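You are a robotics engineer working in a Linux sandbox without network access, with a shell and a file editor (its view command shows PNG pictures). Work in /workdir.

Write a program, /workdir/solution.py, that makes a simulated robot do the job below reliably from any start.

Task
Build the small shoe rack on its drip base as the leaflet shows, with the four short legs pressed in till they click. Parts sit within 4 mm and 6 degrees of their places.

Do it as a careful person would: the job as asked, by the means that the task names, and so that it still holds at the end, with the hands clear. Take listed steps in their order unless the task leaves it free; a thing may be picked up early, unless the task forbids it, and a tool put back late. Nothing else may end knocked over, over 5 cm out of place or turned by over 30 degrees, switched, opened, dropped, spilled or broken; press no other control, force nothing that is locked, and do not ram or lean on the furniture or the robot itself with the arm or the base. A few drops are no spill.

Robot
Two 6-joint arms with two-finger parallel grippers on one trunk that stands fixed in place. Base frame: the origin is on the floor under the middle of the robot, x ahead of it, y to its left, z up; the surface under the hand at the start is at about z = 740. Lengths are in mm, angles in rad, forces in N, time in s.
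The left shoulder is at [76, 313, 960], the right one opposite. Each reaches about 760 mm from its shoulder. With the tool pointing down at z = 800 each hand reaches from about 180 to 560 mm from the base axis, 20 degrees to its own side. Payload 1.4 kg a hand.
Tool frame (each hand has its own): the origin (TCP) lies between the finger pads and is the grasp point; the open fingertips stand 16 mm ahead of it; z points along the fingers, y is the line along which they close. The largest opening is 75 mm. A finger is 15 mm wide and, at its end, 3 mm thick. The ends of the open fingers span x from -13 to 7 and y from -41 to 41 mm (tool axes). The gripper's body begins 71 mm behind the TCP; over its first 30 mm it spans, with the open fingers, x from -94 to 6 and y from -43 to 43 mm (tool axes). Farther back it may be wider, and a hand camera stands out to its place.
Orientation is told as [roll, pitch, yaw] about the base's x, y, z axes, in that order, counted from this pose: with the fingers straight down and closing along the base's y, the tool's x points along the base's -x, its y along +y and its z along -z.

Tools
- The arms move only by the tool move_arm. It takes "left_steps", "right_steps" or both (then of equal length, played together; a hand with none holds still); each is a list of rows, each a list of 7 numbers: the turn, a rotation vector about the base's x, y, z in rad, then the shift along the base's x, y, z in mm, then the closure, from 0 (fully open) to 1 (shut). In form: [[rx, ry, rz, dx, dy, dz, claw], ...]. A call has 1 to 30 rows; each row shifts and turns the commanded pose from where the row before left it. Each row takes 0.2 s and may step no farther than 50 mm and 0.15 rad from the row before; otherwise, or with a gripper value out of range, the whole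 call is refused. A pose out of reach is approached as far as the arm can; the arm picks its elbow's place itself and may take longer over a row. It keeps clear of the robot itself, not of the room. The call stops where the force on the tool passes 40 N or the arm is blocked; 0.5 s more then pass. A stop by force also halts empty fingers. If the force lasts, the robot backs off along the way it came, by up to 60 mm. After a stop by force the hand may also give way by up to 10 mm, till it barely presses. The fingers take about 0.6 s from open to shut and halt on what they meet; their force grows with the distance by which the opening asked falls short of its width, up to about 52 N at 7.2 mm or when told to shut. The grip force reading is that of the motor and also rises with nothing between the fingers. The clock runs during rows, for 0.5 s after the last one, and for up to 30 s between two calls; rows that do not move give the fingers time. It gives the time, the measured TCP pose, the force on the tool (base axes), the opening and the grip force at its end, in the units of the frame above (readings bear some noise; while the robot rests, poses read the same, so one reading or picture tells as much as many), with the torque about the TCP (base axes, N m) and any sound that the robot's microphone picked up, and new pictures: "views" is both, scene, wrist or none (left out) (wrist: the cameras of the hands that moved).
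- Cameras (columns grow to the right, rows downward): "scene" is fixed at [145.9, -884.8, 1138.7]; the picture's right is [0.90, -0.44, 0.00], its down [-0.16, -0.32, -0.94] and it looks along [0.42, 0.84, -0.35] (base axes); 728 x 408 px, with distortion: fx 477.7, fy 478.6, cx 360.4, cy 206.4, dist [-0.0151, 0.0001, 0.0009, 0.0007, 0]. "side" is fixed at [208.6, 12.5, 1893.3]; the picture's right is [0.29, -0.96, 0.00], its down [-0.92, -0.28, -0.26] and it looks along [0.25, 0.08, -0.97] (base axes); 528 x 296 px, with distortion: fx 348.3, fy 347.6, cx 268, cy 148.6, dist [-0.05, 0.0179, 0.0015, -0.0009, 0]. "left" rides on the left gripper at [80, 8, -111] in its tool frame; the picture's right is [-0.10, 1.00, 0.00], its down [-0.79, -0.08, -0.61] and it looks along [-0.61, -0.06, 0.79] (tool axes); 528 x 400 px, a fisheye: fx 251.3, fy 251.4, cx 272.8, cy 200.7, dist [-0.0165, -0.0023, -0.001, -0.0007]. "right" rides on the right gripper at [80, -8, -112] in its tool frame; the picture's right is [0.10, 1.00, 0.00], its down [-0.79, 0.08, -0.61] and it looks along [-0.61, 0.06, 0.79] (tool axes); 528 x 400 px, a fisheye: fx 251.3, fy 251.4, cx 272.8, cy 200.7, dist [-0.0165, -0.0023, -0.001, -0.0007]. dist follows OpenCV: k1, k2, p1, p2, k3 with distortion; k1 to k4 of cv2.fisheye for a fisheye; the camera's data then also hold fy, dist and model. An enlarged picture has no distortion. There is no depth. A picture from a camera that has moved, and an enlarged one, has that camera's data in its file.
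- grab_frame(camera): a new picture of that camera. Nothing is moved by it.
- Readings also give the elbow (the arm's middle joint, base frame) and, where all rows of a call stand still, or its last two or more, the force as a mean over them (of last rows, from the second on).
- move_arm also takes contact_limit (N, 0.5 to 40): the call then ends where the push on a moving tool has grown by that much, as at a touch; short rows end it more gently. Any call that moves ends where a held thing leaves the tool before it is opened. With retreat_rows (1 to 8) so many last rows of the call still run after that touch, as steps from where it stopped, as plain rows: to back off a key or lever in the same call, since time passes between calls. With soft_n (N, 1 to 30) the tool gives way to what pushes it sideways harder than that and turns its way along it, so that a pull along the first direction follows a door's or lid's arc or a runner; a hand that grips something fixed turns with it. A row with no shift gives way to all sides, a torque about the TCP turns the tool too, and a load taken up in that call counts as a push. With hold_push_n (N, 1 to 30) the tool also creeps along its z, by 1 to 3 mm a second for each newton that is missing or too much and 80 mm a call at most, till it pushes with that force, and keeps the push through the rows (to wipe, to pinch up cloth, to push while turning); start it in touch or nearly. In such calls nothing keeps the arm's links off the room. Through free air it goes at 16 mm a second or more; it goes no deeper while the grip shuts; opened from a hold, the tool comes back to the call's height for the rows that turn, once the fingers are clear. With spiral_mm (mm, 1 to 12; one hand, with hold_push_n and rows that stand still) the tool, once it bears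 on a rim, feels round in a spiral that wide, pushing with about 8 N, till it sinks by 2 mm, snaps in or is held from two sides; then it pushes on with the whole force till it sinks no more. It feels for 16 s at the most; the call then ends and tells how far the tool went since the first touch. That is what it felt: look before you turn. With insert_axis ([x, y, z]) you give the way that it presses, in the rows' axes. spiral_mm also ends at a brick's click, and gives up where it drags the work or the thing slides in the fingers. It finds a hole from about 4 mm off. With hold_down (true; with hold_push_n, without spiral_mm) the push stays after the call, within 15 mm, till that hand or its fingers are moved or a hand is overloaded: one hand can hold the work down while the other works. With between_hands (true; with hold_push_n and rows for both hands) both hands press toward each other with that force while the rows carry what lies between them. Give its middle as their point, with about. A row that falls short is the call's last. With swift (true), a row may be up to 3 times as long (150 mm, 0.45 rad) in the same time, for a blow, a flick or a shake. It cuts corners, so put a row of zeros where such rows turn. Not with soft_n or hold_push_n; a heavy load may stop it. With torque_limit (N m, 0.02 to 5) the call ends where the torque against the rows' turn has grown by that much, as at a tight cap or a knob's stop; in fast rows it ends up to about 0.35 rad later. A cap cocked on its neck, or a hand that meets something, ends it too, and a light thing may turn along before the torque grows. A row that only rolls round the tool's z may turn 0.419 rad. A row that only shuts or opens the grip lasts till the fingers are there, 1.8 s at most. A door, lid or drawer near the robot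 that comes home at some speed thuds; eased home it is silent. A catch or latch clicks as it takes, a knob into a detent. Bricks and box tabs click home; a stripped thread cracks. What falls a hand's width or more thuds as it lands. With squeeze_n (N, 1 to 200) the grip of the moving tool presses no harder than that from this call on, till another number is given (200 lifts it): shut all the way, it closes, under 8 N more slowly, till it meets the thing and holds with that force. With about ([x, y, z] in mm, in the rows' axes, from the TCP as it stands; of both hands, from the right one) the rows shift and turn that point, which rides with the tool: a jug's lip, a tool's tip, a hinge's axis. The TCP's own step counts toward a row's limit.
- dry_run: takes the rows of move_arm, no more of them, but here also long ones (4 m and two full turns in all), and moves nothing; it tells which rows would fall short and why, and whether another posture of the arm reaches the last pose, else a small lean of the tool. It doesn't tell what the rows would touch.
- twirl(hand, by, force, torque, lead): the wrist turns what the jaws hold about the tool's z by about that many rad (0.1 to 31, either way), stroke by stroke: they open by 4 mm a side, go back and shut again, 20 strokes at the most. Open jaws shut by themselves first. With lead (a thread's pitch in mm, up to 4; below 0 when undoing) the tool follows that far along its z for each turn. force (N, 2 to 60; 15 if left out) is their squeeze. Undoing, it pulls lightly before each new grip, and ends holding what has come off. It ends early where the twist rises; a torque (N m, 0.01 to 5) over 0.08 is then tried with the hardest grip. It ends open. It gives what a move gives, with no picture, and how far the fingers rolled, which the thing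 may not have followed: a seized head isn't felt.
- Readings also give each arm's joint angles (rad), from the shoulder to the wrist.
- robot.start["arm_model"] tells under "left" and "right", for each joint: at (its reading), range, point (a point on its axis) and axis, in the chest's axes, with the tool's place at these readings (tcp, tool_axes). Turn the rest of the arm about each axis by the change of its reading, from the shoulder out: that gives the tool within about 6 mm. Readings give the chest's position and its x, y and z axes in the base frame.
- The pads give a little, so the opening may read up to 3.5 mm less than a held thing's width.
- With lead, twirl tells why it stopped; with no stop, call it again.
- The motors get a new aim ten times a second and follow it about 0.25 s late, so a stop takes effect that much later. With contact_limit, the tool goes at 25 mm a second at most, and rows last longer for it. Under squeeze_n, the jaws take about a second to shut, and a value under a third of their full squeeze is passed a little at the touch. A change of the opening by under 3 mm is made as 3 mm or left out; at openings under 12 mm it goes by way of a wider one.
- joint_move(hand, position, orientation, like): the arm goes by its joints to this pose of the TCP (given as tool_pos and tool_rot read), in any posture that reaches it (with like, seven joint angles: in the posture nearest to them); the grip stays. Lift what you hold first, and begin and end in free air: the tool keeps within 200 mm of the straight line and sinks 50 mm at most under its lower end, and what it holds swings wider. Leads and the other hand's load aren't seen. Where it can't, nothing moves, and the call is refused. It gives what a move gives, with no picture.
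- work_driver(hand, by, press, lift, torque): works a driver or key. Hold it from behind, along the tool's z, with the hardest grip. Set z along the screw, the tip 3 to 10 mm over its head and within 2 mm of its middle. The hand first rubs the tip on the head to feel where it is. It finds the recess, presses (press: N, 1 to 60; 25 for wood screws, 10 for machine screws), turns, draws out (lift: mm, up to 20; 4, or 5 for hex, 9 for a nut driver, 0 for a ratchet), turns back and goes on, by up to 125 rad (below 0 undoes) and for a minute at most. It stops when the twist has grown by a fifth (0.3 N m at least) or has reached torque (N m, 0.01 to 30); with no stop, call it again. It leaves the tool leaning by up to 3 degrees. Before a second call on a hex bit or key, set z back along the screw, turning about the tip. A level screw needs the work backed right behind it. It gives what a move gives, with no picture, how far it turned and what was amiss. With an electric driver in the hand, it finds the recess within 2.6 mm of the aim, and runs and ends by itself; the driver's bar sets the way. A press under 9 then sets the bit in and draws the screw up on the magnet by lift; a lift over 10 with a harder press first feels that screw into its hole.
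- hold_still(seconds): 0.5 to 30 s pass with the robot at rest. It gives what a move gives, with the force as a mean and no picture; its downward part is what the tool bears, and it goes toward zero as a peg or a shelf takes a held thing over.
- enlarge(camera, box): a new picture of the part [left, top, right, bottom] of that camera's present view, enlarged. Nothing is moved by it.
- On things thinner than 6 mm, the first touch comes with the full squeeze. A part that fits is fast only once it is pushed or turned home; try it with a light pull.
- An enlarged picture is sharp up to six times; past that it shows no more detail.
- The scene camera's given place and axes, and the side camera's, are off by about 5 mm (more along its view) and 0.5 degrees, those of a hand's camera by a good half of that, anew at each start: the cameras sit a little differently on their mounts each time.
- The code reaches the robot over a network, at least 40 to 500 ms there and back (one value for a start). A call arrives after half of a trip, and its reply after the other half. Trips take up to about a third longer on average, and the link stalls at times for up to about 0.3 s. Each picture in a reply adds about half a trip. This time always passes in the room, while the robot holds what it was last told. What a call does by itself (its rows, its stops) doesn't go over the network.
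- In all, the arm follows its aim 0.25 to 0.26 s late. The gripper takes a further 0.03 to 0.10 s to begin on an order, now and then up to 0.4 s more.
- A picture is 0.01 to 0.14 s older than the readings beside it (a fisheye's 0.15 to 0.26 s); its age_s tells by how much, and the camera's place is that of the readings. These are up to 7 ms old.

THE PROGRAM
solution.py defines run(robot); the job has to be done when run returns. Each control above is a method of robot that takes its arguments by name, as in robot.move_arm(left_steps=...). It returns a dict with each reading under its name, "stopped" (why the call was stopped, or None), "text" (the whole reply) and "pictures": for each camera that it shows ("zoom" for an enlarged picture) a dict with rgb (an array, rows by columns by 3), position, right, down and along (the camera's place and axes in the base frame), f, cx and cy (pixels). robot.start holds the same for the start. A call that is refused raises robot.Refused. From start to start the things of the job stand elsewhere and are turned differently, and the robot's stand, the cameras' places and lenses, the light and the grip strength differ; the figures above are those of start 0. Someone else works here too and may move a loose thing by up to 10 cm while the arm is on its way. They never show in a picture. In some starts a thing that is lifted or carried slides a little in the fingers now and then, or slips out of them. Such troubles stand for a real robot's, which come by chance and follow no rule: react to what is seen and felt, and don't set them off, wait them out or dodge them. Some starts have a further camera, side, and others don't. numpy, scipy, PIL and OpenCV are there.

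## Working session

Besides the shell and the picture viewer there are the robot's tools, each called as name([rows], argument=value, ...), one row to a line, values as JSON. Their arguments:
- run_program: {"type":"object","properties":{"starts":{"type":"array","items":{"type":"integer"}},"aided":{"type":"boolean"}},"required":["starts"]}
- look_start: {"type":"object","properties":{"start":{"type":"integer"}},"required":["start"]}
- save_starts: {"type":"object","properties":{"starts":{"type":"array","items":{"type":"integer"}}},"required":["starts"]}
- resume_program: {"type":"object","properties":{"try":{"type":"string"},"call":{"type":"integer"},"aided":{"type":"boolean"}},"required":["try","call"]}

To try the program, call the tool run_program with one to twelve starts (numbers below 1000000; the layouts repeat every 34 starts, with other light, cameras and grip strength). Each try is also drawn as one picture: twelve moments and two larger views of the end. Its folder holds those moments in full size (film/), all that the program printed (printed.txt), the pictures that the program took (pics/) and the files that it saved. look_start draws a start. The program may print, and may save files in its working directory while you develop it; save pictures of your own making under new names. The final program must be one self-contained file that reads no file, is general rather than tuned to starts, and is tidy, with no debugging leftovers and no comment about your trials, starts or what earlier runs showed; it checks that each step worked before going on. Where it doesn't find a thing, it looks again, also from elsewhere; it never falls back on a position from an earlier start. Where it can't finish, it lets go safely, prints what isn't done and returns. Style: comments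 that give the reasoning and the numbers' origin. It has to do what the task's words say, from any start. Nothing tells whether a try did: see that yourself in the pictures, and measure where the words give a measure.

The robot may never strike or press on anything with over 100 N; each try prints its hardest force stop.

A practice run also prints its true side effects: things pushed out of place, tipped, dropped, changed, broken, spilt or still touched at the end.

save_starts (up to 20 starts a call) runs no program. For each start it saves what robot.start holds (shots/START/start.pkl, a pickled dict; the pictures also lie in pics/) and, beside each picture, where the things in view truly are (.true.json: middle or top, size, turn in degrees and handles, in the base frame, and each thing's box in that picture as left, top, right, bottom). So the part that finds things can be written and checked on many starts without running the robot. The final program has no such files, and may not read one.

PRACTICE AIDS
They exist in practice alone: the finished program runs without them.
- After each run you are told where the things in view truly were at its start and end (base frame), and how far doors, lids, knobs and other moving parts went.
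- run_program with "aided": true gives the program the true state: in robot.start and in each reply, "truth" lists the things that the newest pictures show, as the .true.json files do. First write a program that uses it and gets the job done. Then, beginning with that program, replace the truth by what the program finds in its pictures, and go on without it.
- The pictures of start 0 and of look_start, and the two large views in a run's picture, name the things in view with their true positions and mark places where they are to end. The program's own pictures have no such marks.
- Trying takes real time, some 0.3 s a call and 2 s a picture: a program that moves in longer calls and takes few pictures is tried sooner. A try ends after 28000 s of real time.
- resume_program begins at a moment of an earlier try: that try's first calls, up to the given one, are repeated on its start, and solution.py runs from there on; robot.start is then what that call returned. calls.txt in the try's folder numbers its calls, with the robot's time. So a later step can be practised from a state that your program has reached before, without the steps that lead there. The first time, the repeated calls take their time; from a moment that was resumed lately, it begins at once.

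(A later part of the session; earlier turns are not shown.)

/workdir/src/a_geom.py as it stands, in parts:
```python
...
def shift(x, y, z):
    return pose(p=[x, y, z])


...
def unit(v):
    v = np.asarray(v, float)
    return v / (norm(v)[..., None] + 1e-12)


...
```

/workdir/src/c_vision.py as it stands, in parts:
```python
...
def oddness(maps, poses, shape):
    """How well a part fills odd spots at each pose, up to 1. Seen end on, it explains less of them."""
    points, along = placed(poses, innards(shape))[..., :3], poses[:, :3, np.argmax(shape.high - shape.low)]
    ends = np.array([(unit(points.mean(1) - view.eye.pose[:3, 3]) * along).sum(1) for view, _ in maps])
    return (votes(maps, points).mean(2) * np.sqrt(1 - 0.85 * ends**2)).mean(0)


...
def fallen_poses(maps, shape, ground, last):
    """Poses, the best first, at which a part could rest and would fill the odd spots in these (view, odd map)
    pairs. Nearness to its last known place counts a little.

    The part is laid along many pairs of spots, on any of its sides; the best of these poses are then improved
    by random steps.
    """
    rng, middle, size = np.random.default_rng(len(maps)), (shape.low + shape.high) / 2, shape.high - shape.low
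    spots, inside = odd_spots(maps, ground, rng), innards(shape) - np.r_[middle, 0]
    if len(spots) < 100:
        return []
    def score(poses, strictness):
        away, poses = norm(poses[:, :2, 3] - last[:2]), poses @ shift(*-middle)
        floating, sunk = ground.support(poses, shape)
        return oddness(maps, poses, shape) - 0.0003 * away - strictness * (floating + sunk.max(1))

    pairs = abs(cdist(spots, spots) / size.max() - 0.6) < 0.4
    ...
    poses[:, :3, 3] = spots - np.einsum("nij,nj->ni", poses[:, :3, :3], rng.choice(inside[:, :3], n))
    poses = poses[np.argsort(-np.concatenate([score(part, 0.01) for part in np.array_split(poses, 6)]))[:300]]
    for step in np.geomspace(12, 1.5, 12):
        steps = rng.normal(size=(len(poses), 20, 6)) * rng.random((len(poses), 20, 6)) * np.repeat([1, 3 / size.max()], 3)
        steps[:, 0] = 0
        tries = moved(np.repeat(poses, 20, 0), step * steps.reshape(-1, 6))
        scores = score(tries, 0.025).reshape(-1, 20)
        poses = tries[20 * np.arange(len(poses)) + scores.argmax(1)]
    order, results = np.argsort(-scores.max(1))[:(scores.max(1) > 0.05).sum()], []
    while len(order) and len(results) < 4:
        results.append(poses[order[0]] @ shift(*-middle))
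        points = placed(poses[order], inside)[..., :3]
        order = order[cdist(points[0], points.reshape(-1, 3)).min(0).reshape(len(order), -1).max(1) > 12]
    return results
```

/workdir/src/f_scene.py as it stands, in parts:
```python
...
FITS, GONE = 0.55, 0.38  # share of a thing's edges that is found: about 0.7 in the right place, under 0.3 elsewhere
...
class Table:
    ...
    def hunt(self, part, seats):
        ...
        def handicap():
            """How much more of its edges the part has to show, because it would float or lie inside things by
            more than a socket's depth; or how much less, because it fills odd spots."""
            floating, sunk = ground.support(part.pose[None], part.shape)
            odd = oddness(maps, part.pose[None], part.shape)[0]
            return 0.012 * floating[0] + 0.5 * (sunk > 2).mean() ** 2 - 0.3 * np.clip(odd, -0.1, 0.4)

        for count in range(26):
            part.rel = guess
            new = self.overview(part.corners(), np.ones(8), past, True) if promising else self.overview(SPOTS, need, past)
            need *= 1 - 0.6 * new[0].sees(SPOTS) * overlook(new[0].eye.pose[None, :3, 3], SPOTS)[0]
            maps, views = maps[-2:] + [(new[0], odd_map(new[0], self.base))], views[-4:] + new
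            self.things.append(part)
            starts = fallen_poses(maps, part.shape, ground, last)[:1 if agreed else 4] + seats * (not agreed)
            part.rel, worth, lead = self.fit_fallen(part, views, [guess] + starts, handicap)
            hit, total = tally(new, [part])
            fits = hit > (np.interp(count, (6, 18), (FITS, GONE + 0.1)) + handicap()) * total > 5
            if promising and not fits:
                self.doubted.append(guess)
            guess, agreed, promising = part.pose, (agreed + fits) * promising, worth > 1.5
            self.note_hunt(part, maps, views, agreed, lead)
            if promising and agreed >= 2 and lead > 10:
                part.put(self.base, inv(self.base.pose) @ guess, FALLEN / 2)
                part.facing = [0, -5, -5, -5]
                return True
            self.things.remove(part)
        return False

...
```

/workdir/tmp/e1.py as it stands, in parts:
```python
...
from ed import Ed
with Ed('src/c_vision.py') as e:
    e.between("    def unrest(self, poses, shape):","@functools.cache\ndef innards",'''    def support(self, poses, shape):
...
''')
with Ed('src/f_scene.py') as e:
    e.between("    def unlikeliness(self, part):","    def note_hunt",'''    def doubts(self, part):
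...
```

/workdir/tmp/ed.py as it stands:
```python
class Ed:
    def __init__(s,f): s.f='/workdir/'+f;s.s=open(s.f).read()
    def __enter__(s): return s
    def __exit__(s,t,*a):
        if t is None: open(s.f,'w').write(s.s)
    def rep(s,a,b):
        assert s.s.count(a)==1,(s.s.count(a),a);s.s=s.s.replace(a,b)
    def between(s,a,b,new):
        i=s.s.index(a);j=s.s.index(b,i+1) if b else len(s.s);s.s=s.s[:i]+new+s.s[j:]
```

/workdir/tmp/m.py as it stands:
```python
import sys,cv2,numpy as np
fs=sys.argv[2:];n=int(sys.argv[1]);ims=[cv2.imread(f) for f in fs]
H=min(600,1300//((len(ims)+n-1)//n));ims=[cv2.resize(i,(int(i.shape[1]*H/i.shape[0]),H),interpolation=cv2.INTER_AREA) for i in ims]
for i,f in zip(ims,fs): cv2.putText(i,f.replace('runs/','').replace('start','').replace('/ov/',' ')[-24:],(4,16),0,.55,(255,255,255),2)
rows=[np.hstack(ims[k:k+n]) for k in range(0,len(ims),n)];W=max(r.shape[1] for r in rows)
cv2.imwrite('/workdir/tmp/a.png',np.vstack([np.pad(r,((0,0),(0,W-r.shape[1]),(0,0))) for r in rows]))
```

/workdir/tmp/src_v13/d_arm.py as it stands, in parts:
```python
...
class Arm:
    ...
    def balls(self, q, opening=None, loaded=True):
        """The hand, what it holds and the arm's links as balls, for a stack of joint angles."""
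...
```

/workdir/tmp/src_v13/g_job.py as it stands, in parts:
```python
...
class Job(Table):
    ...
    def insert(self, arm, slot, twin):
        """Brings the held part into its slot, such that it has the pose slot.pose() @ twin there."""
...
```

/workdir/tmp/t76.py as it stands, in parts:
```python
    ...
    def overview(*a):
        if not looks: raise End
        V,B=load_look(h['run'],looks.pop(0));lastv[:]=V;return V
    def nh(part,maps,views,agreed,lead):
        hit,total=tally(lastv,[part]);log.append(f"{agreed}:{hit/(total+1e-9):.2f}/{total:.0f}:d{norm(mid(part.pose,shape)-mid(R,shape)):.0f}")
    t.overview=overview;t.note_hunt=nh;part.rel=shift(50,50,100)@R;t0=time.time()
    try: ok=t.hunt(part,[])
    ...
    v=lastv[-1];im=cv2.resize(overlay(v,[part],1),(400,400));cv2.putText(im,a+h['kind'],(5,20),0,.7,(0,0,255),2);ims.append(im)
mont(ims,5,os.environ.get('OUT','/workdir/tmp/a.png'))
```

```bash
cd /workdir && python3 - <<'EOF'
import sys;sys.path.insert(0,'/workdir/tmp')
from ed import Ed
with Ed('tmp/t76.py') as e:
    e.rep("looks.pop(0));lastv[:]=V;return V","looks.pop(0));lastv[:]=V\n        for v in V: v.screens=lambda s=v.screens:s()+[part]*(part in t.things)\n        return V")
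    e.rep("t.overview=overview;","t.note_find=lambda *a:0;t.overview=overview;")
EOF
export OMP_NUM_THREADS=1 OPENBLAS_NUM_THREADS=1; (OUT=/workdir/tmp/b.png python3 tmp/t76.py 38 39 40 41 42 43 44 45 46 47 48 49 50 51 52 53 19 20 21 > tmp/o2.txt 2>&1 &) ; python3 tmp/t76.py $(seq 0 18) 2>&1 | cut -c1-230; sleep 10; cut -c1-230 tmp/o2.txt
```

```text
0 034_start11 leg was 8 2 OK 0:0.52/13:d7 1:0.82/14:d7 2:0.57/51:d5 [ 586. -199.  767.] [-0.12 -0.93  0.36]  4s
1 034_start11 leg was 5 2 OK 0:0.42/17:d3 1:0.52/13:d2 2:0.50/15:d2 3:0.70/73:d5 [469. 194. 747.] [-0.98 -0.11 -0.17]  5s
2 034_start11 bar was 8 5 -- 0:0.71/60:d3 1:0.62/48:d3 2:0.67/45:d2 3:0.65/236:d1 4:0.57/269:d1 5:0.59/285:d1 [493. 130. 763.] [ 0.56  0.82 -0.12] turn 179 28s
3 034_start19 leg was 16 0 -- 0:0.54/8:d855 0:0.54/6:d852 0:0.00/0:d852 0:0.00/0:d852 0:0.00/0:d852 0:0.00/0:d852 [876.  54. 750.] [-0.43  0.87  0.25]  6s
4 034_start3 bar was 3 2 -- 0:0.46/76:d5 0:0.26/279:d4 0:0.33/205:d15 [519. 111. 760.] [ 0.31 -0.95 -0.03] turn 71 21s
5 034_start43 leg was 3 2 OK 0:0.68/16:d4 1:0.53/64:d2 2:0.76/74:d1 [498. 222. 746.] [ 0.91 -0.42  0.04]  4s
6 034_start43 bar was 7 2 OK 0:0.66/69:d28 1:0.58/179:d14 2:0.48/163:d9 [586. 177. 816.] [-1.    0.02 -0.01] turn 179 16s
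7 034_start43 bar was 4 2 OK 0:0.55/55:d11 1:0.47/206:d10 1:0.37/255:d4 2:0.73/213:d1 [550. -60. 772.] [-0.97 -0.26  0.04] turn 3 21s
8 034_start43 post was 5 2 OK 0:0.73/18:d8 1:0.67/21:d7 2:0.75/18:d7 [752. 132. 750.] [ 0.07 -1.    0.01]  4s
9 036_start37 leg was 3 2 OK 0:0.63/14:d56 1:0.81/78:d3 2:0.85/72:d1 [ 730. -146.  789.] [ 0.19 -0.03  0.98]  4s
10 036_start37 bar was 5 3 OK 0:0.57/67:d16 1:0.59/163:d12 2:0.70/224:d10 3:0.71/163:d8 [ 658. -159.  808.] [-0.98 -0.21  0.  ] turn 156 20s
11 036_start37 bar was 7 2 OK 0:0.49/55:d13 1:0.52/149:d10 2:0.77/236:d1 [595. 145. 808.] [0.98 0.2  0.  ] turn 1 13s
12 036_start37 rod was 7 2 OK 0:0.91/41:d78 1:0.54/126:d7 2:0.60/133:d8 [667.  10. 827.] [ 0.22 -0.98  0.03]  6s
13 036_start37 rod was 13 2 OK 0:0.81/25:d691 1:0.64/84:d631 2:0.59/50:d632 [656.  19. 824.] [ 0.15 -0.99 -0.01]  5s
14 036_start37 rod was 3 2 -- 0:0.54/84:d177 0:0.50/130:d177 1:0.55/54:d177 [477. 656. 743.] [ 1.    0.02 -0.03]  5s
15 036_start46 leg was 4 2 OK 0:0.69/12:d6 0:0.87/9:d5 1:0.84/59:d3 2:0.72/59:d1 [542. 331. 747.] [-0.98  0.22 -0.01]  5s
16 036_start48 post was 5 2 OK 0:0.78/33:d17 1:0.67/26:d7 2:0.62/23:d7 [530. 197. 749.] [-1.    0.05 -0.01]  4s
17 036_start50 bar was 3 2 OK 0:0.70/48:d8 1:0.78/155:d1 2:0.69/214:d1 [591.  39. 771.] [ 0.98 -0.17 -0.05] turn 3 13s
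18 036_start50 bar was 3 2 OK 0:0.59/69:d5 1:0.73/164:d1 2:0.74/180:d1 [ 565. -206.  766.] [-1.    0.04 -0.05] turn 4 13s
38 045_start20 bar was 7 2 OK 0:0.52/55:d5 0:0.39/205:d7 1:0.65/61:d2 2:0.58/255:d1 [ 481. -149.  763.] [0.51 0.85 0.12] turn 3 26s
39 045_start22 leg was 3 2 OK 0:0.52/14:d20 1:0.76/80:d13 2:0.81/63:d1 [563. 127. 779.] [ 0. -0. -1.]  4s
40 045_start22 rod was 26 0 -- 0:0.00/0:d122 0:0.46/113:d121 0:0.59/90:d20 0:0.36/36:d20 0:0.48/28:d20 1:0.61/130:d20 [644. -89. 798.] [-0.37 -0.89  0.28]  12s
41 045_start24 rod was 21 2 OK 0:0.67/45:d52 1:0.60/135:d7 2:0.55/108:d5 [533. -86. 793.] [-0.02 -0.96  0.27]  6s
42 045_start24 post was 4 2 OK 0:0.57/32:d2 1:0.68/16:d2 2:0.75/124:d2 [425. 141. 747.] [-0.97 -0.23  0.  ]  4s
43 045_start24 bar was 26 0 -- 0:0.83/36:d473 0:0.38/79:d474 0:0.25/62:d474 0:0.00/0:d474 0:0.23/36:d474 0:0.00/0:d471 [226. 304. 761.] [ 0.02  1.   -0.01] turn 114 12s
44 045_start27 bar was 4 2 OK 0:0.66/76:d2 1:0.67/249:d1 2:0.48/264:d1 [533. 172. 751.] [ 1.    0.07 -0.  ] turn 2 16s
45 045_start27 handle was 3 2 OK 0:0.89/53:d4 1:0.85/212:d3 2:0.78/198:d1 [402. 180. 760.] [0.13 0.98 0.18] turn 2 6s
46 045_start29 leg was 10 2 -- 0:0.61/11:d20 1:0.62/13:d20 1:0.58/10:d20 1:0.00/0:d29 1:0.68/9:d29 1:0.66/11:d28 [392. 141. 752.] [ 0.05 -1.   -0.03]  7s
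47 045_start29 leg was 26 0 -- 0:0.30/9:d386 0:0.57/10:d289 0:0.58/12:d287 0:0.68/9:d287 1:0.65/14:d287 1:0.68/8:d287 [391. 141. 755.] [ 0.05 -1.   -0.05]  9s
48 045_start30 leg was 26 0 -- 0:0.90/10:d263 0:0.19/47:d264 0:0.54/66:d244 0:0.56/12:d244 0:0.36/91:d244 0:0.64/14:d257 [575.  39. 778.] [-0.22  0.25  0.94]  8s
49 045_start33 post was 3 2 OK 0:0.60/26:d9 1:0.82/130:d3 2:0.82/146:d1 [547. 266. 745.] [-0.86 -0.5  -0.  ]  5s
50 045_start33 bar was 4 2 OK 0:0.77/78:d9 1:0.77/82:d4 2:0.67/269:d1 [ 358. -141.  760.] [-0.81  0.59  0.  ] turn 1 11s
51 045_start33 bar was 5 2 -- 0:0.36/72:d7 0:0.33/71:d4 0:0.16/253:d10 0:0.59/287:d1 1:0.67/267:d1 [ 411. -203.  767.] [ 0.4 -0.9  0.2] turn 2 44s
52 045_start33 rod was 26 1 OK 0:0.49/24:d154 1:0.54/101:d131 2:0.66/35:d131 [522. -30. 874.] [ 0.05 -0.67  0.74]  5s
53 046_start54 post was 26 0 OK 0:0.52/28:d370 1:0.58/32:d371 2:0.70/17:d258 [ 571. -164.  753.] [-0.67 -0.75 -0.  ]  4s
19 036_start50 post was 3 2 -- 0:0.00/0:d122 0:0.68/58:d78 0:0.31/60:d84 [588.  70. 846.] [-0.25  0.1   0.96]  5s
20 036_start50 post was 3 2 -- 0:0.36/23:d262 0:0.00/0:d261 0:0.00/0:d261 [281.  83. 804.] [0.08 0.05 1.  ]  3s
21 036_start50 post was 16 1 -- 0:0.73/9:d90 1:0.56/74:d82 1:0.23/11:d82 1:0.52/9:d82 1:0.75/7:d81 1:0.31/10:d81 [597.  63. 811.] [ 0.52 -0.04 -0.86]  8s
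```

```bash
cd /workdir && python3 - <<'EOF'
import sys;sys.path.insert(0,'/workdir/tmp')
from ed import Ed
with Ed('src/c_vision.py') as e:
    e.rep('''        return oddness(maps, poses, shape) - 0.0003 * away - strictness * (floating + sunk.max(1))
''','''        level = abs(poses[:, 2, :3]).max(1) ** 40
        return oddness(maps, poses, shape) + 0.1 * (level - 1) - 0.0003 * away - strictness * (floating + sunk.max(1))
''')
    e.rep("pairs. Nearness to its last known place counts a little.","pairs. It counts a little if the part lies level or stands upright, and if it is near its last known place.")
    e.rep("(scores.max(1) > 0.05).sum()","(scores.max(1) > 0).sum()")
with Ed('src/f_scene.py') as e:
    e.rep("(FITS, GONE + 0.1)) + handicap()) * total > 5","(FITS, GONE + 0.1)) + max(handicap(), -0.04)) * total > 5")
EOF
export OMP_NUM_THREADS=1 OPENBLAS_NUM_THREADS=1; (OUT=/workdir/tmp/b.png python3 tmp/t76.py 38 39 40 41 42 44 45 46 47 48 49 50 51 52 53 > tmp/o2.txt 2>&1 &) ; python3 tmp/t76.py 0 1 2 $(seq 4 18) 2>&1 | cut -c1-230; sleep 3; cut -c1-230 tmp/o2.txt
```

```text
0 034_start11 leg was 8 2 OK 0:0.51/13:d8 1:0.86/13:d8 1:0.51/61:d3 2:0.51/68:d4 [ 585. -199.  767.] [-0.03  1.   -0.07]  5s
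1 034_start11 leg was 5 2 OK 0:0.48/16:d6 1:0.58/12:d5 2:0.56/14:d5 [473. 197. 744.] [-1.   -0.08 -0.05]  3s
2 034_start11 bar was 8 5 -- 0:0.71/59:d4 1:0.66/53:d3 2:0.68/45:d2 3:0.65/236:d1 4:0.57/270:d1 5:0.59/285:d1 [493. 130. 763.] [ 0.56  0.82 -0.12] turn 179 26s
4 034_start3 bar was 3 2 -- 0:0.54/73:d3 0:0.29/249:d3 1:0.66/236:d0 [518.  99. 752.] [ 0.29 -0.96  0.01] turn 1 22s
5 034_start43 leg was 3 2 OK 0:0.64/15:d4 1:0.56/72:d2 2:0.75/74:d1 [498. 222. 746.] [-0.91  0.42 -0.03]  4s
6 034_start43 bar was 7 2 OK 0:0.72/75:d17 1:0.57/211:d14 2:0.75/199:d1 [582. 177. 809.] [ 1.   -0.02 -0.01] turn 1 15s
7 034_start43 bar was 4 2 OK 0:0.74/57:d9 1:0.64/225:d3 2:0.71/252:d1 [550. -60. 772.] [-0.97 -0.26  0.04] turn 3 15s
8 034_start43 post was 5 2 OK 0:0.35/18:d13 0:0.69/21:d6 1:0.75/18:d10 2:0.75/109:d10 [751. 132. 746.] [ 0.06 -1.    0.01]  6s
9 036_start37 leg was 3 2 OK 0:0.59/11:d71 1:0.78/80:d3 2:0.83/72:d1 [ 730. -146.  789.] [ 0.19 -0.02  0.98]  4s
10 036_start37 bar was 5 3 OK 0:0.68/66:d14 1:0.61/157:d12 2:0.75/217:d8 3:0.71/163:d8 [ 658. -159.  807.] [-0.98 -0.2  -0.  ] turn 155 21s
11 036_start37 bar was 7 2 OK 0:0.72/87:d14 1:0.71/174:d2 2:0.77/236:d1 [595. 145. 808.] [0.98 0.2  0.  ] turn 1 15s
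12 036_start37 rod was 7 2 OK 0:0.83/44:d76 1:0.63/125:d11 2:0.52/124:d11 [668.   0. 822.] [ 0.22 -0.98  0.03]  5s
13 036_start37 rod was 13 2 OK 0:0.83/24:d694 1:0.62/92:d625 2:0.60/49:d625 [655.  26. 824.] [ 0.15 -0.99 -0.01]  5s
14 036_start37 rod was 3 2 -- 0:0.53/84:d176 0:0.50/130:d176 0:0.49/55:d175 [479. 656. 744.] [ 1.    0.02 -0.02]  7s
15 036_start46 leg was 4 2 OK 0:0.90/8:d6 0:0.93/8:d6 1:0.86/61:d3 2:0.74/59:d1 [542. 331. 747.] [-0.98  0.21 -0.01]  5s
16 036_start48 post was 5 2 OK 0:0.78/33:d18 1:0.66/26:d7 2:0.63/23:d7 [530. 197. 749.] [-1.    0.05  0.  ]  4s
17 036_start50 bar was 3 2 OK 0:0.81/51:d2 1:0.79/156:d1 2:0.69/214:d1 [591.  39. 771.] [ 0.98 -0.17 -0.05] turn 3 14s
18 036_start50 bar was 3 2 OK 0:0.72/71:d3 1:0.76/162:d1 2:0.74/180:d1 [ 565. -206.  766.] [-1.    0.04 -0.05] turn 4 14s
38 045_start20 bar was 7 2 OK 0:0.49/55:d5 0:0.37/211:d9 1:0.81/56:d1 2:0.61/262:d1 [ 481. -149.  763.] [0.51 0.85 0.12] turn 2 23s
39 045_start22 leg was 3 2 OK 0:0.50/15:d17 1:0.76/78:d13 2:0.81/64:d1 [563. 127. 779.] [ 0.01 -0.   -1.  ]  4s
40 045_start22 rod was 26 0 -- 0:0.00/0:d122 0:0.46/113:d121 0:0.51/136:d42 0:0.47/60:d43 0:0.46/34:d41 1:0.63/132:d20 [644. -89. 798.] [ 0.37  0.89 -0.28]  12s
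41 045_start24 rod was 21 2 OK 0:0.66/46:d36 1:0.60/135:d8 2:0.52/109:d5 [533. -86. 793.] [-0.02 -0.96  0.27]  6s
42 045_start24 post was 4 2 OK 0:0.62/32:d4 1:0.64/15:d2 2:0.76/121:d2 [424. 141. 747.] [-0.97 -0.23  0.  ]  4s
44 045_start27 bar was 4 2 OK 0:0.70/74:d2 1:0.68/249:d1 1:0.48/264:d1 2:0.58/266:d1 [534. 172. 751.] [ 1.    0.07 -0.  ] turn 2 22s
45 045_start27 handle was 3 2 OK 0:0.89/53:d4 1:0.86/212:d5 2:0.78/198:d1 [402. 180. 760.] [0.13 0.97 0.18] turn 2 6s
46 045_start29 leg was 10 2 -- 0:0.63/10:d28 1:0.66/12:d26 1:0.64/9:d27 1:0.00/0:d27 1:0.66/9:d29 2:0.70/11:d25 [391. 140. 755.] [-0.04  1.   -0.01]  7s
47 045_start29 leg was 26 0 OK 0:0.75/10:d288 0:0.61/10:d288 1:0.60/11:d288 1:0.66/9:d287 2:0.67/14:d288 [391. 141. 753.] [-0.06  1.    0.02]  7s
48 045_start30 leg was 26 0 -- 0:0.96/9:d266 0:0.21/43:d266 0:0.24/67:d257 0:0.36/7:d256 0:0.24/42:d254 0:0.71/14:d251 [570.  44. 778.] [-0.04  0.05  1.  ]  7s
49 045_start33 post was 3 2 OK 0:0.60/26:d21 1:0.82/131:d2 2:0.81/147:d1 [547. 266. 745.] [-0.86 -0.5   0.  ]  5s
50 045_start33 bar was 4 2 OK 0:0.86/78:d7 1:0.76/81:d6 2:0.68/269:d1 [ 358. -141.  760.] [-0.81  0.59  0.  ] turn 1 11s
51 045_start33 bar was 5 2 -- 0:0.49/73:d4 0:0.39/74:d4 0:0.18/229:d3 0:0.58/282:d1 1:0.67/266:d1 [ 411. -203.  767.] [ 0.4 -0.9  0.2] turn 2 47s
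52 045_start33 rod was 26 1 OK 0:0.53/31:d247 1:0.54/102:d132 2:0.67/33:d132 [523. -29. 872.] [ 0.01 -0.67  0.75]  5s
53 046_start54 post was 26 0 OK 0:0.57/25:d362 1:0.55/29:d363 2:0.68/17:d258 [ 571. -164.  753.] [-0.65 -0.76 -0.04]  4s
```

```bash
cd /workdir && python3 - <<'EOF'
import sys;sys.path.insert(0,'/workdir/tmp')
from ed import Ed
with Ed('src/f_scene.py') as e:
    e.rep('''            starts = fallen_poses(maps, part.shape, ground, last)[:1 if agreed else 4] + seats * (not agreed)
''','''            starts = fallen_poses(maps, part.shape, ground, last)[:1 if agreed else 4] + seats * (not agreed)
            if promising and len(part.shape.tubes) == 1:  # only its ends tell where a tube lies along its length
                starts += [guess @ shift(*d * unit(np.ptp(part.shape.balls[:, :3], axis=0))) for d in (-18, -12, -6, 6, 12, 18)]
''')
    e.rep("if promising and agreed >= 2 and lead > 10:","if promising and agreed >= 2 and lead > 14 - 2 * agreed:")
EOF
echo 046 > dev/from.txt; ls runs/046_start54/ck | tail -4; cat dev/stub_job.py dev/inject.py dev/drops.py; cat tmp/dig.sh; cmp solution.py dev/stub_job.py
```

```text
0267_627.3.pkl
0294_686.4.pkl
0315_742.0.pkl
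0316_744.6.pkl
import sys;sys.path.insert(0,'/workdir/dev')
from hooks import *
def run(robot):
    job=None
    try:
        job=restore(robot)
        if job is None:
            job=Job(Spy(robot));job.survey();compare(job)
        exec(open('/workdir/dev/inject.py').read(),globals(),dict(job=job))
        if getattr(job,'pending',None):
            k,b=job.pending;job.pending=None
            try: Job.recover(job,globals()[k](b or 'x'))
            except DeadEnd: raise
            except Trouble as t: print('Trying anew (resumed):',t)
        job.work();msg='DONE'
    except Exception as e: traceback.print_exc(file=sys.stdout);msg=repr(e)
    try: job.finish()
    except Exception as e: traceback.print_exc(file=sys.stdout);msg+=' FINISH '+repr(e)
    print(' '*2600+msg)
import drops
def limit(job,n):
    left=len(job.empty_slots());f=Job.next_step
    def g(self):
        if len(self.empty_slots())<=left-n: raise DeadEnd('LIMIT')
        return f(self)
    Job.next_step=g
#drops.install(job,dict(leg=.1,bar=.15,rod=.15,post=.15,handle=.3))
"""Practice only: lets parts fall on purpose, to exercise the recovery."""
from hooks import *
def install(job,chance,plan=None):
    rng=np.random.default_rng(start_number());D=dict(at=None,n=0,last=None)
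    pick=Job.pick
    def mypick(self,arm,part,k):
        new=arm.held is not part;pick(self,arm,part,k)
        if new:
            D['n']+=1
            if part is not D['last'] and (D['n'] in plan if plan else rng.random()<chance.get(part.kind,0)): D.update(at=S['t']+rng.uniform(2,5.5),arm=arm,last=part)
    Job.pick=mypick
    spy=job.robot;raw=Spy.__getattr__(spy,'move_arm')
    def move_arm(**kw):
        (key,rows),=kw.items()
        if D['at'] is not None and D['arm'].held is None: D['at']=None
        if D['at'] is None or not key.startswith(D['arm'].side) or S['t']+0.2*len(rows)<D['at']: return raw(**kw)
        k=int(np.clip((D['at']-S['t'])/0.2,1,min(len(rows),24)));D['at']=None;w=WIDTH[D['arm'].held.kind]+8
        r=raw(**{key:rows[:k]+[[0]*6+[1-w/75.5]]*3+[[0]*6+[1]]*3})
        print(f"   [{S['calls']}] !! INJECTED DROP of {D['arm'].held.kind} at",r[D['arm'].side+'_tool_pos'],r[D['arm'].side+'_grip_width'],flush=True)
        return {**r,'stopped':'injected'}
    spy.move_arm=move_arm
for d in "$@"; do echo "#### $d"; grep -E "^==|Trying anew|PLACED|INSPECT|hunt|!! [^h]|Error|DONE|While|These" runs/$d/printed.txt | sed -E 's/ +/ /g' | cut -c1-${W:-140} | uniq -c | sed -E 's/^ +1 //'; done
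```

resume_program(try="046_start54", call=316, aided=true)

```text
start 54: the program ran to its end; ended at 933 s after 70 calls; force stops 0; side effects: none; picture: runs/047_start54/film.png
truly, at the start (base frame, mm): drip base middle [595.0, -110.0, 754.0], turned -85.0 degrees; long post middle [622.0, 382.0, 811.0], turned -64.0 degrees; long post middle [643.0, 340.0, 811.0], turned -64.0 degrees; long post middle [664.0, 299.0, 811.0], turned -64.0 degrees; long post middle [684.0, 257.0, 811.0], turned -64.0 degrees; side bar middle [368.0, 11.0, 762.0], turned 2.0 degrees; side bar middle [388.0, -219.0, 762.0], turned 178.0 degrees; shelf rod middle [556.0, -363.0, 763.0], turned -14.0 degrees; shelf rod middle [546.0, -400.0, 763.0], turned -14.0 degrees; shelf rod middle [537.0, -437.0, 763.0], turned -14.0 degrees; side bar middle [426.0, 45.0, 762.0], turned 168.0 degrees; side bar middle [437.0, -185.0, 762.0], turned 6.0 degrees; shelf rod middle [528.0, -474.0, 763.0], turned -14.0 degrees; shelf rod middle [519.0, -510.0, 763.0], turned -14.0 degrees; shelf rod middle [510.0, -547.0, 763.0], turned -14.0 degrees; hoop handle middle [541.0, 264.0, 784.0], turned 26.0 degrees
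truly, at the end (base frame, mm): drip base middle [595.0, -110.0, 754.0], turned -85.0 degrees; long post middle [595.0, -142.0, 754.0], turned -40.0 degrees; long post middle [642.0, 340.0, 811.0], turned -64.0 degrees; long post middle [663.0, 298.0, 811.0], turned -64.0 degrees; long post middle [683.0, 256.0, 811.0], turned -64.0 degrees; side bar middle [368.0, 11.0, 762.0], turned 2.0 degrees; side bar middle [388.0, -219.0, 762.0], turned 178.0 degrees; shelf rod middle [595.0, -109.0, 817.0], turned 95.0 degrees; shelf rod middle [636.0, -108.0, 817.0], turned 95.0 degrees; shelf rod middle [537.0, -436.0, 763.0], turned -14.0 degrees; side bar middle [609.0, -264.0, 810.0], turned 95.0 degrees; side bar middle [581.0, 45.0, 810.0], turned -85.0 degrees; shelf rod middle [528.0, -473.0, 763.0], turned -14.0 degrees; shelf rod middle [555.0, -113.0, 817.0], turned 95.0 degrees; shelf rod middle [510.0, -547.0, 763.0], turned -14.0 degrees; hoop handle middle [540.0, 263.0, 784.0], turned 26.0 degrees
                                                                                                                                                                                                                                                                                                                                                                                                                                                                                                                                                                                                                                                                                                                                                                                                                                                                                                                                                                                                                                                                                                                                                                                                                                                                                                                                                                                                                              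                                                                                                                                                                                                                                                                                                                                                                                                                                                                                                                                                                                                                                                                                                                                                                                                                                                                                                                                                                                                                                                                                                                     DeadEnd('no hand can bring a post to its place')
```

```bash
cd /workdir && W=170 bash tmp/dig.sh 047_start54 | head -40; ls runs/047_start54 runs/047_start54/hunt runs/047_start54/ck | head -60 | tr '\n' ' '; python3 tmp/m.py 1 $(ls runs/047_start54/hunt/*.jpg | tail -2)
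```

```text
#### 047_start54
 hunt post at [322.3 -140.1 743.0] z[0.0 1.0 0.1] y[1.0 -0.0 -0.0] hit 14/33 agreed 0 lead 5 cpu 5
 hunt post at [614.9 -114.3 758.5] z[-0.7 -0.8 -0.0] y[-0.8 0.7 0.0] hit 24/34 agreed 1 lead 14 cpu 9
 hunt post at [613.0 -116.8 755.4] z[-0.7 -0.8 0.0] y[-0.8 0.7 0.0] hit 86/134 agreed 2 lead 51 cpu 14
== poke cost 28.0 right [ 13. 2. 147.] z[-0.93 -0.28 -0.24] -> [ 540. -197.] -90
 hunt post at [322.4 26.8 752.7] z[0.0 -1.0 -0.1] y[0.0 0.1 -1.0] hit 12/30 agreed 0 lead 4 cpu 22
 hunt post at [632.8 -92.9 753.5] z[-0.6 -0.8 -0.0] y[0.8 -0.6 -0.0] hit 19/29 agreed 1 lead 10 cpu 25
 hunt post at [635.2 -93.3 752.7] z[-0.6 -0.8 -0.0] y[0.8 -0.6 0.0] hit 81/112 agreed 2 lead 52 cpu 30
== poke cost inf left [-13. -5. -18.] z[0.94 0.21 0.27] -> [ 617. -106.] 180
== post cost inf left [ 0. 0. 110.] z[-0.87 0. -0.5 ] 
Trying anew: no hand can bring a post to its place.
== poke cost inf left [-13. -5. -18.] z[0.94 0.21 0.27] -> [ 617. -106.] 180
== post cost inf left [ 0. 0. 110.] z[-0.87 0. -0.5 ] 
Trying anew: no hand can bring a post to its place.
== poke cost inf left [-13. -5. -18.] z[0.94 0.21 0.27] -> [ 617. -106.] 180
== post cost inf left [ 0. 0. 110.] z[-0.87 0. -0.5 ] 
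Trying anew: no hand can bring a post to its place.
== poke cost inf left [-13. -5. -18.] z[0.94 0.21 0.27] -> [ 617. -106.] 180
== post cost inf left [ 0. 0. 110.] z[-0.87 0. -0.5 ] 
Trying anew: no hand can bring a post to its place.
== poke cost inf left [-13. -5. -18.] z[0.94 0.21 0.27] -> [ 617. -106.] 180
== post cost inf left [ 0. 0. 110.] z[-0.87 0. -0.5 ] 
Trying anew: no hand can bring a post to its place.
== poke cost inf left [-13. -5. -18.] z[0.94 0.21 0.27] -> [ 617. -106.] 180
== post cost inf left [ 0. 0. 110.] z[-0.87 0. -0.5 ] 
Trying anew: no hand can bring a post to its place.
== poke cost inf left [-13. -5. -18.] z[0.94 0.21 0.27] -> [ 617. -106.] 180
== post cost inf left [ 0. 0. 110.] z[-0.87 0. -0.5 ] 
Trying anew: no hand can bring a post to its place.
== poke cost inf left [-13. -5. -18.] z[0.94 0.21 0.27] -> [ 617. -106.] 180
== post cost inf left [ 0. 0. 110.] z[-0.87 0. -0.5 ] 
Trying anew: no hand can bring a post to its place.
== poke cost inf left [-13. -5. -18.] z[0.94 0.21 0.27] -> [ 617. -106.] 180
== post cost inf left [ 0. 0. 110.] z[-0.87 0. -0.5 ] 
Trying anew: no hand can bring a post to its place.
== poke cost inf left [-13. -5. -18.] z[0.94 0.21 0.27] -> [ 617. -106.] 180
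== post cost inf left [ 0. 0. 110.] z[-0.87 0. -0.5 ] 
Trying anew: no hand can bring a post to its place.
== poke cost inf left [-13. -5. -18.] z[0.94 0.21 0.27] -> [ 617. -106.] 180
== post cost inf left [ 0. 0. 110.] z[-0.87 0. -0.5 ] 
runs/047_start54: calls.txt ck film film.png hunt ov pics printed.txt solution.py  runs/047_start54/ck: 0316_744.6.pkl 0326_767.5.pkl 0345_821.2.pkl 0347_831.0.pkl 0349_836.4.pkl 0351_841.8.pkl 0353_847.4.pkl 0355_852.6.pkl 0357_857.8.pkl 0359_863.1.pkl 0361_868.4.pkl 0363_874.0.pkl 0365_879.4.pkl 0367_884.9.pkl 0369_890.4.pkl 0371_895.7.pkl 0373_900.8.pkl 0375_906.5.pkl 0377_911.8.pkl 0379_916.8.pkl 0381_921.8.pkl  runs/047_start54/hunt: 00.jpg 01.jpg 02.jpg 03.jpg 04.jpg 05.jpg 
```

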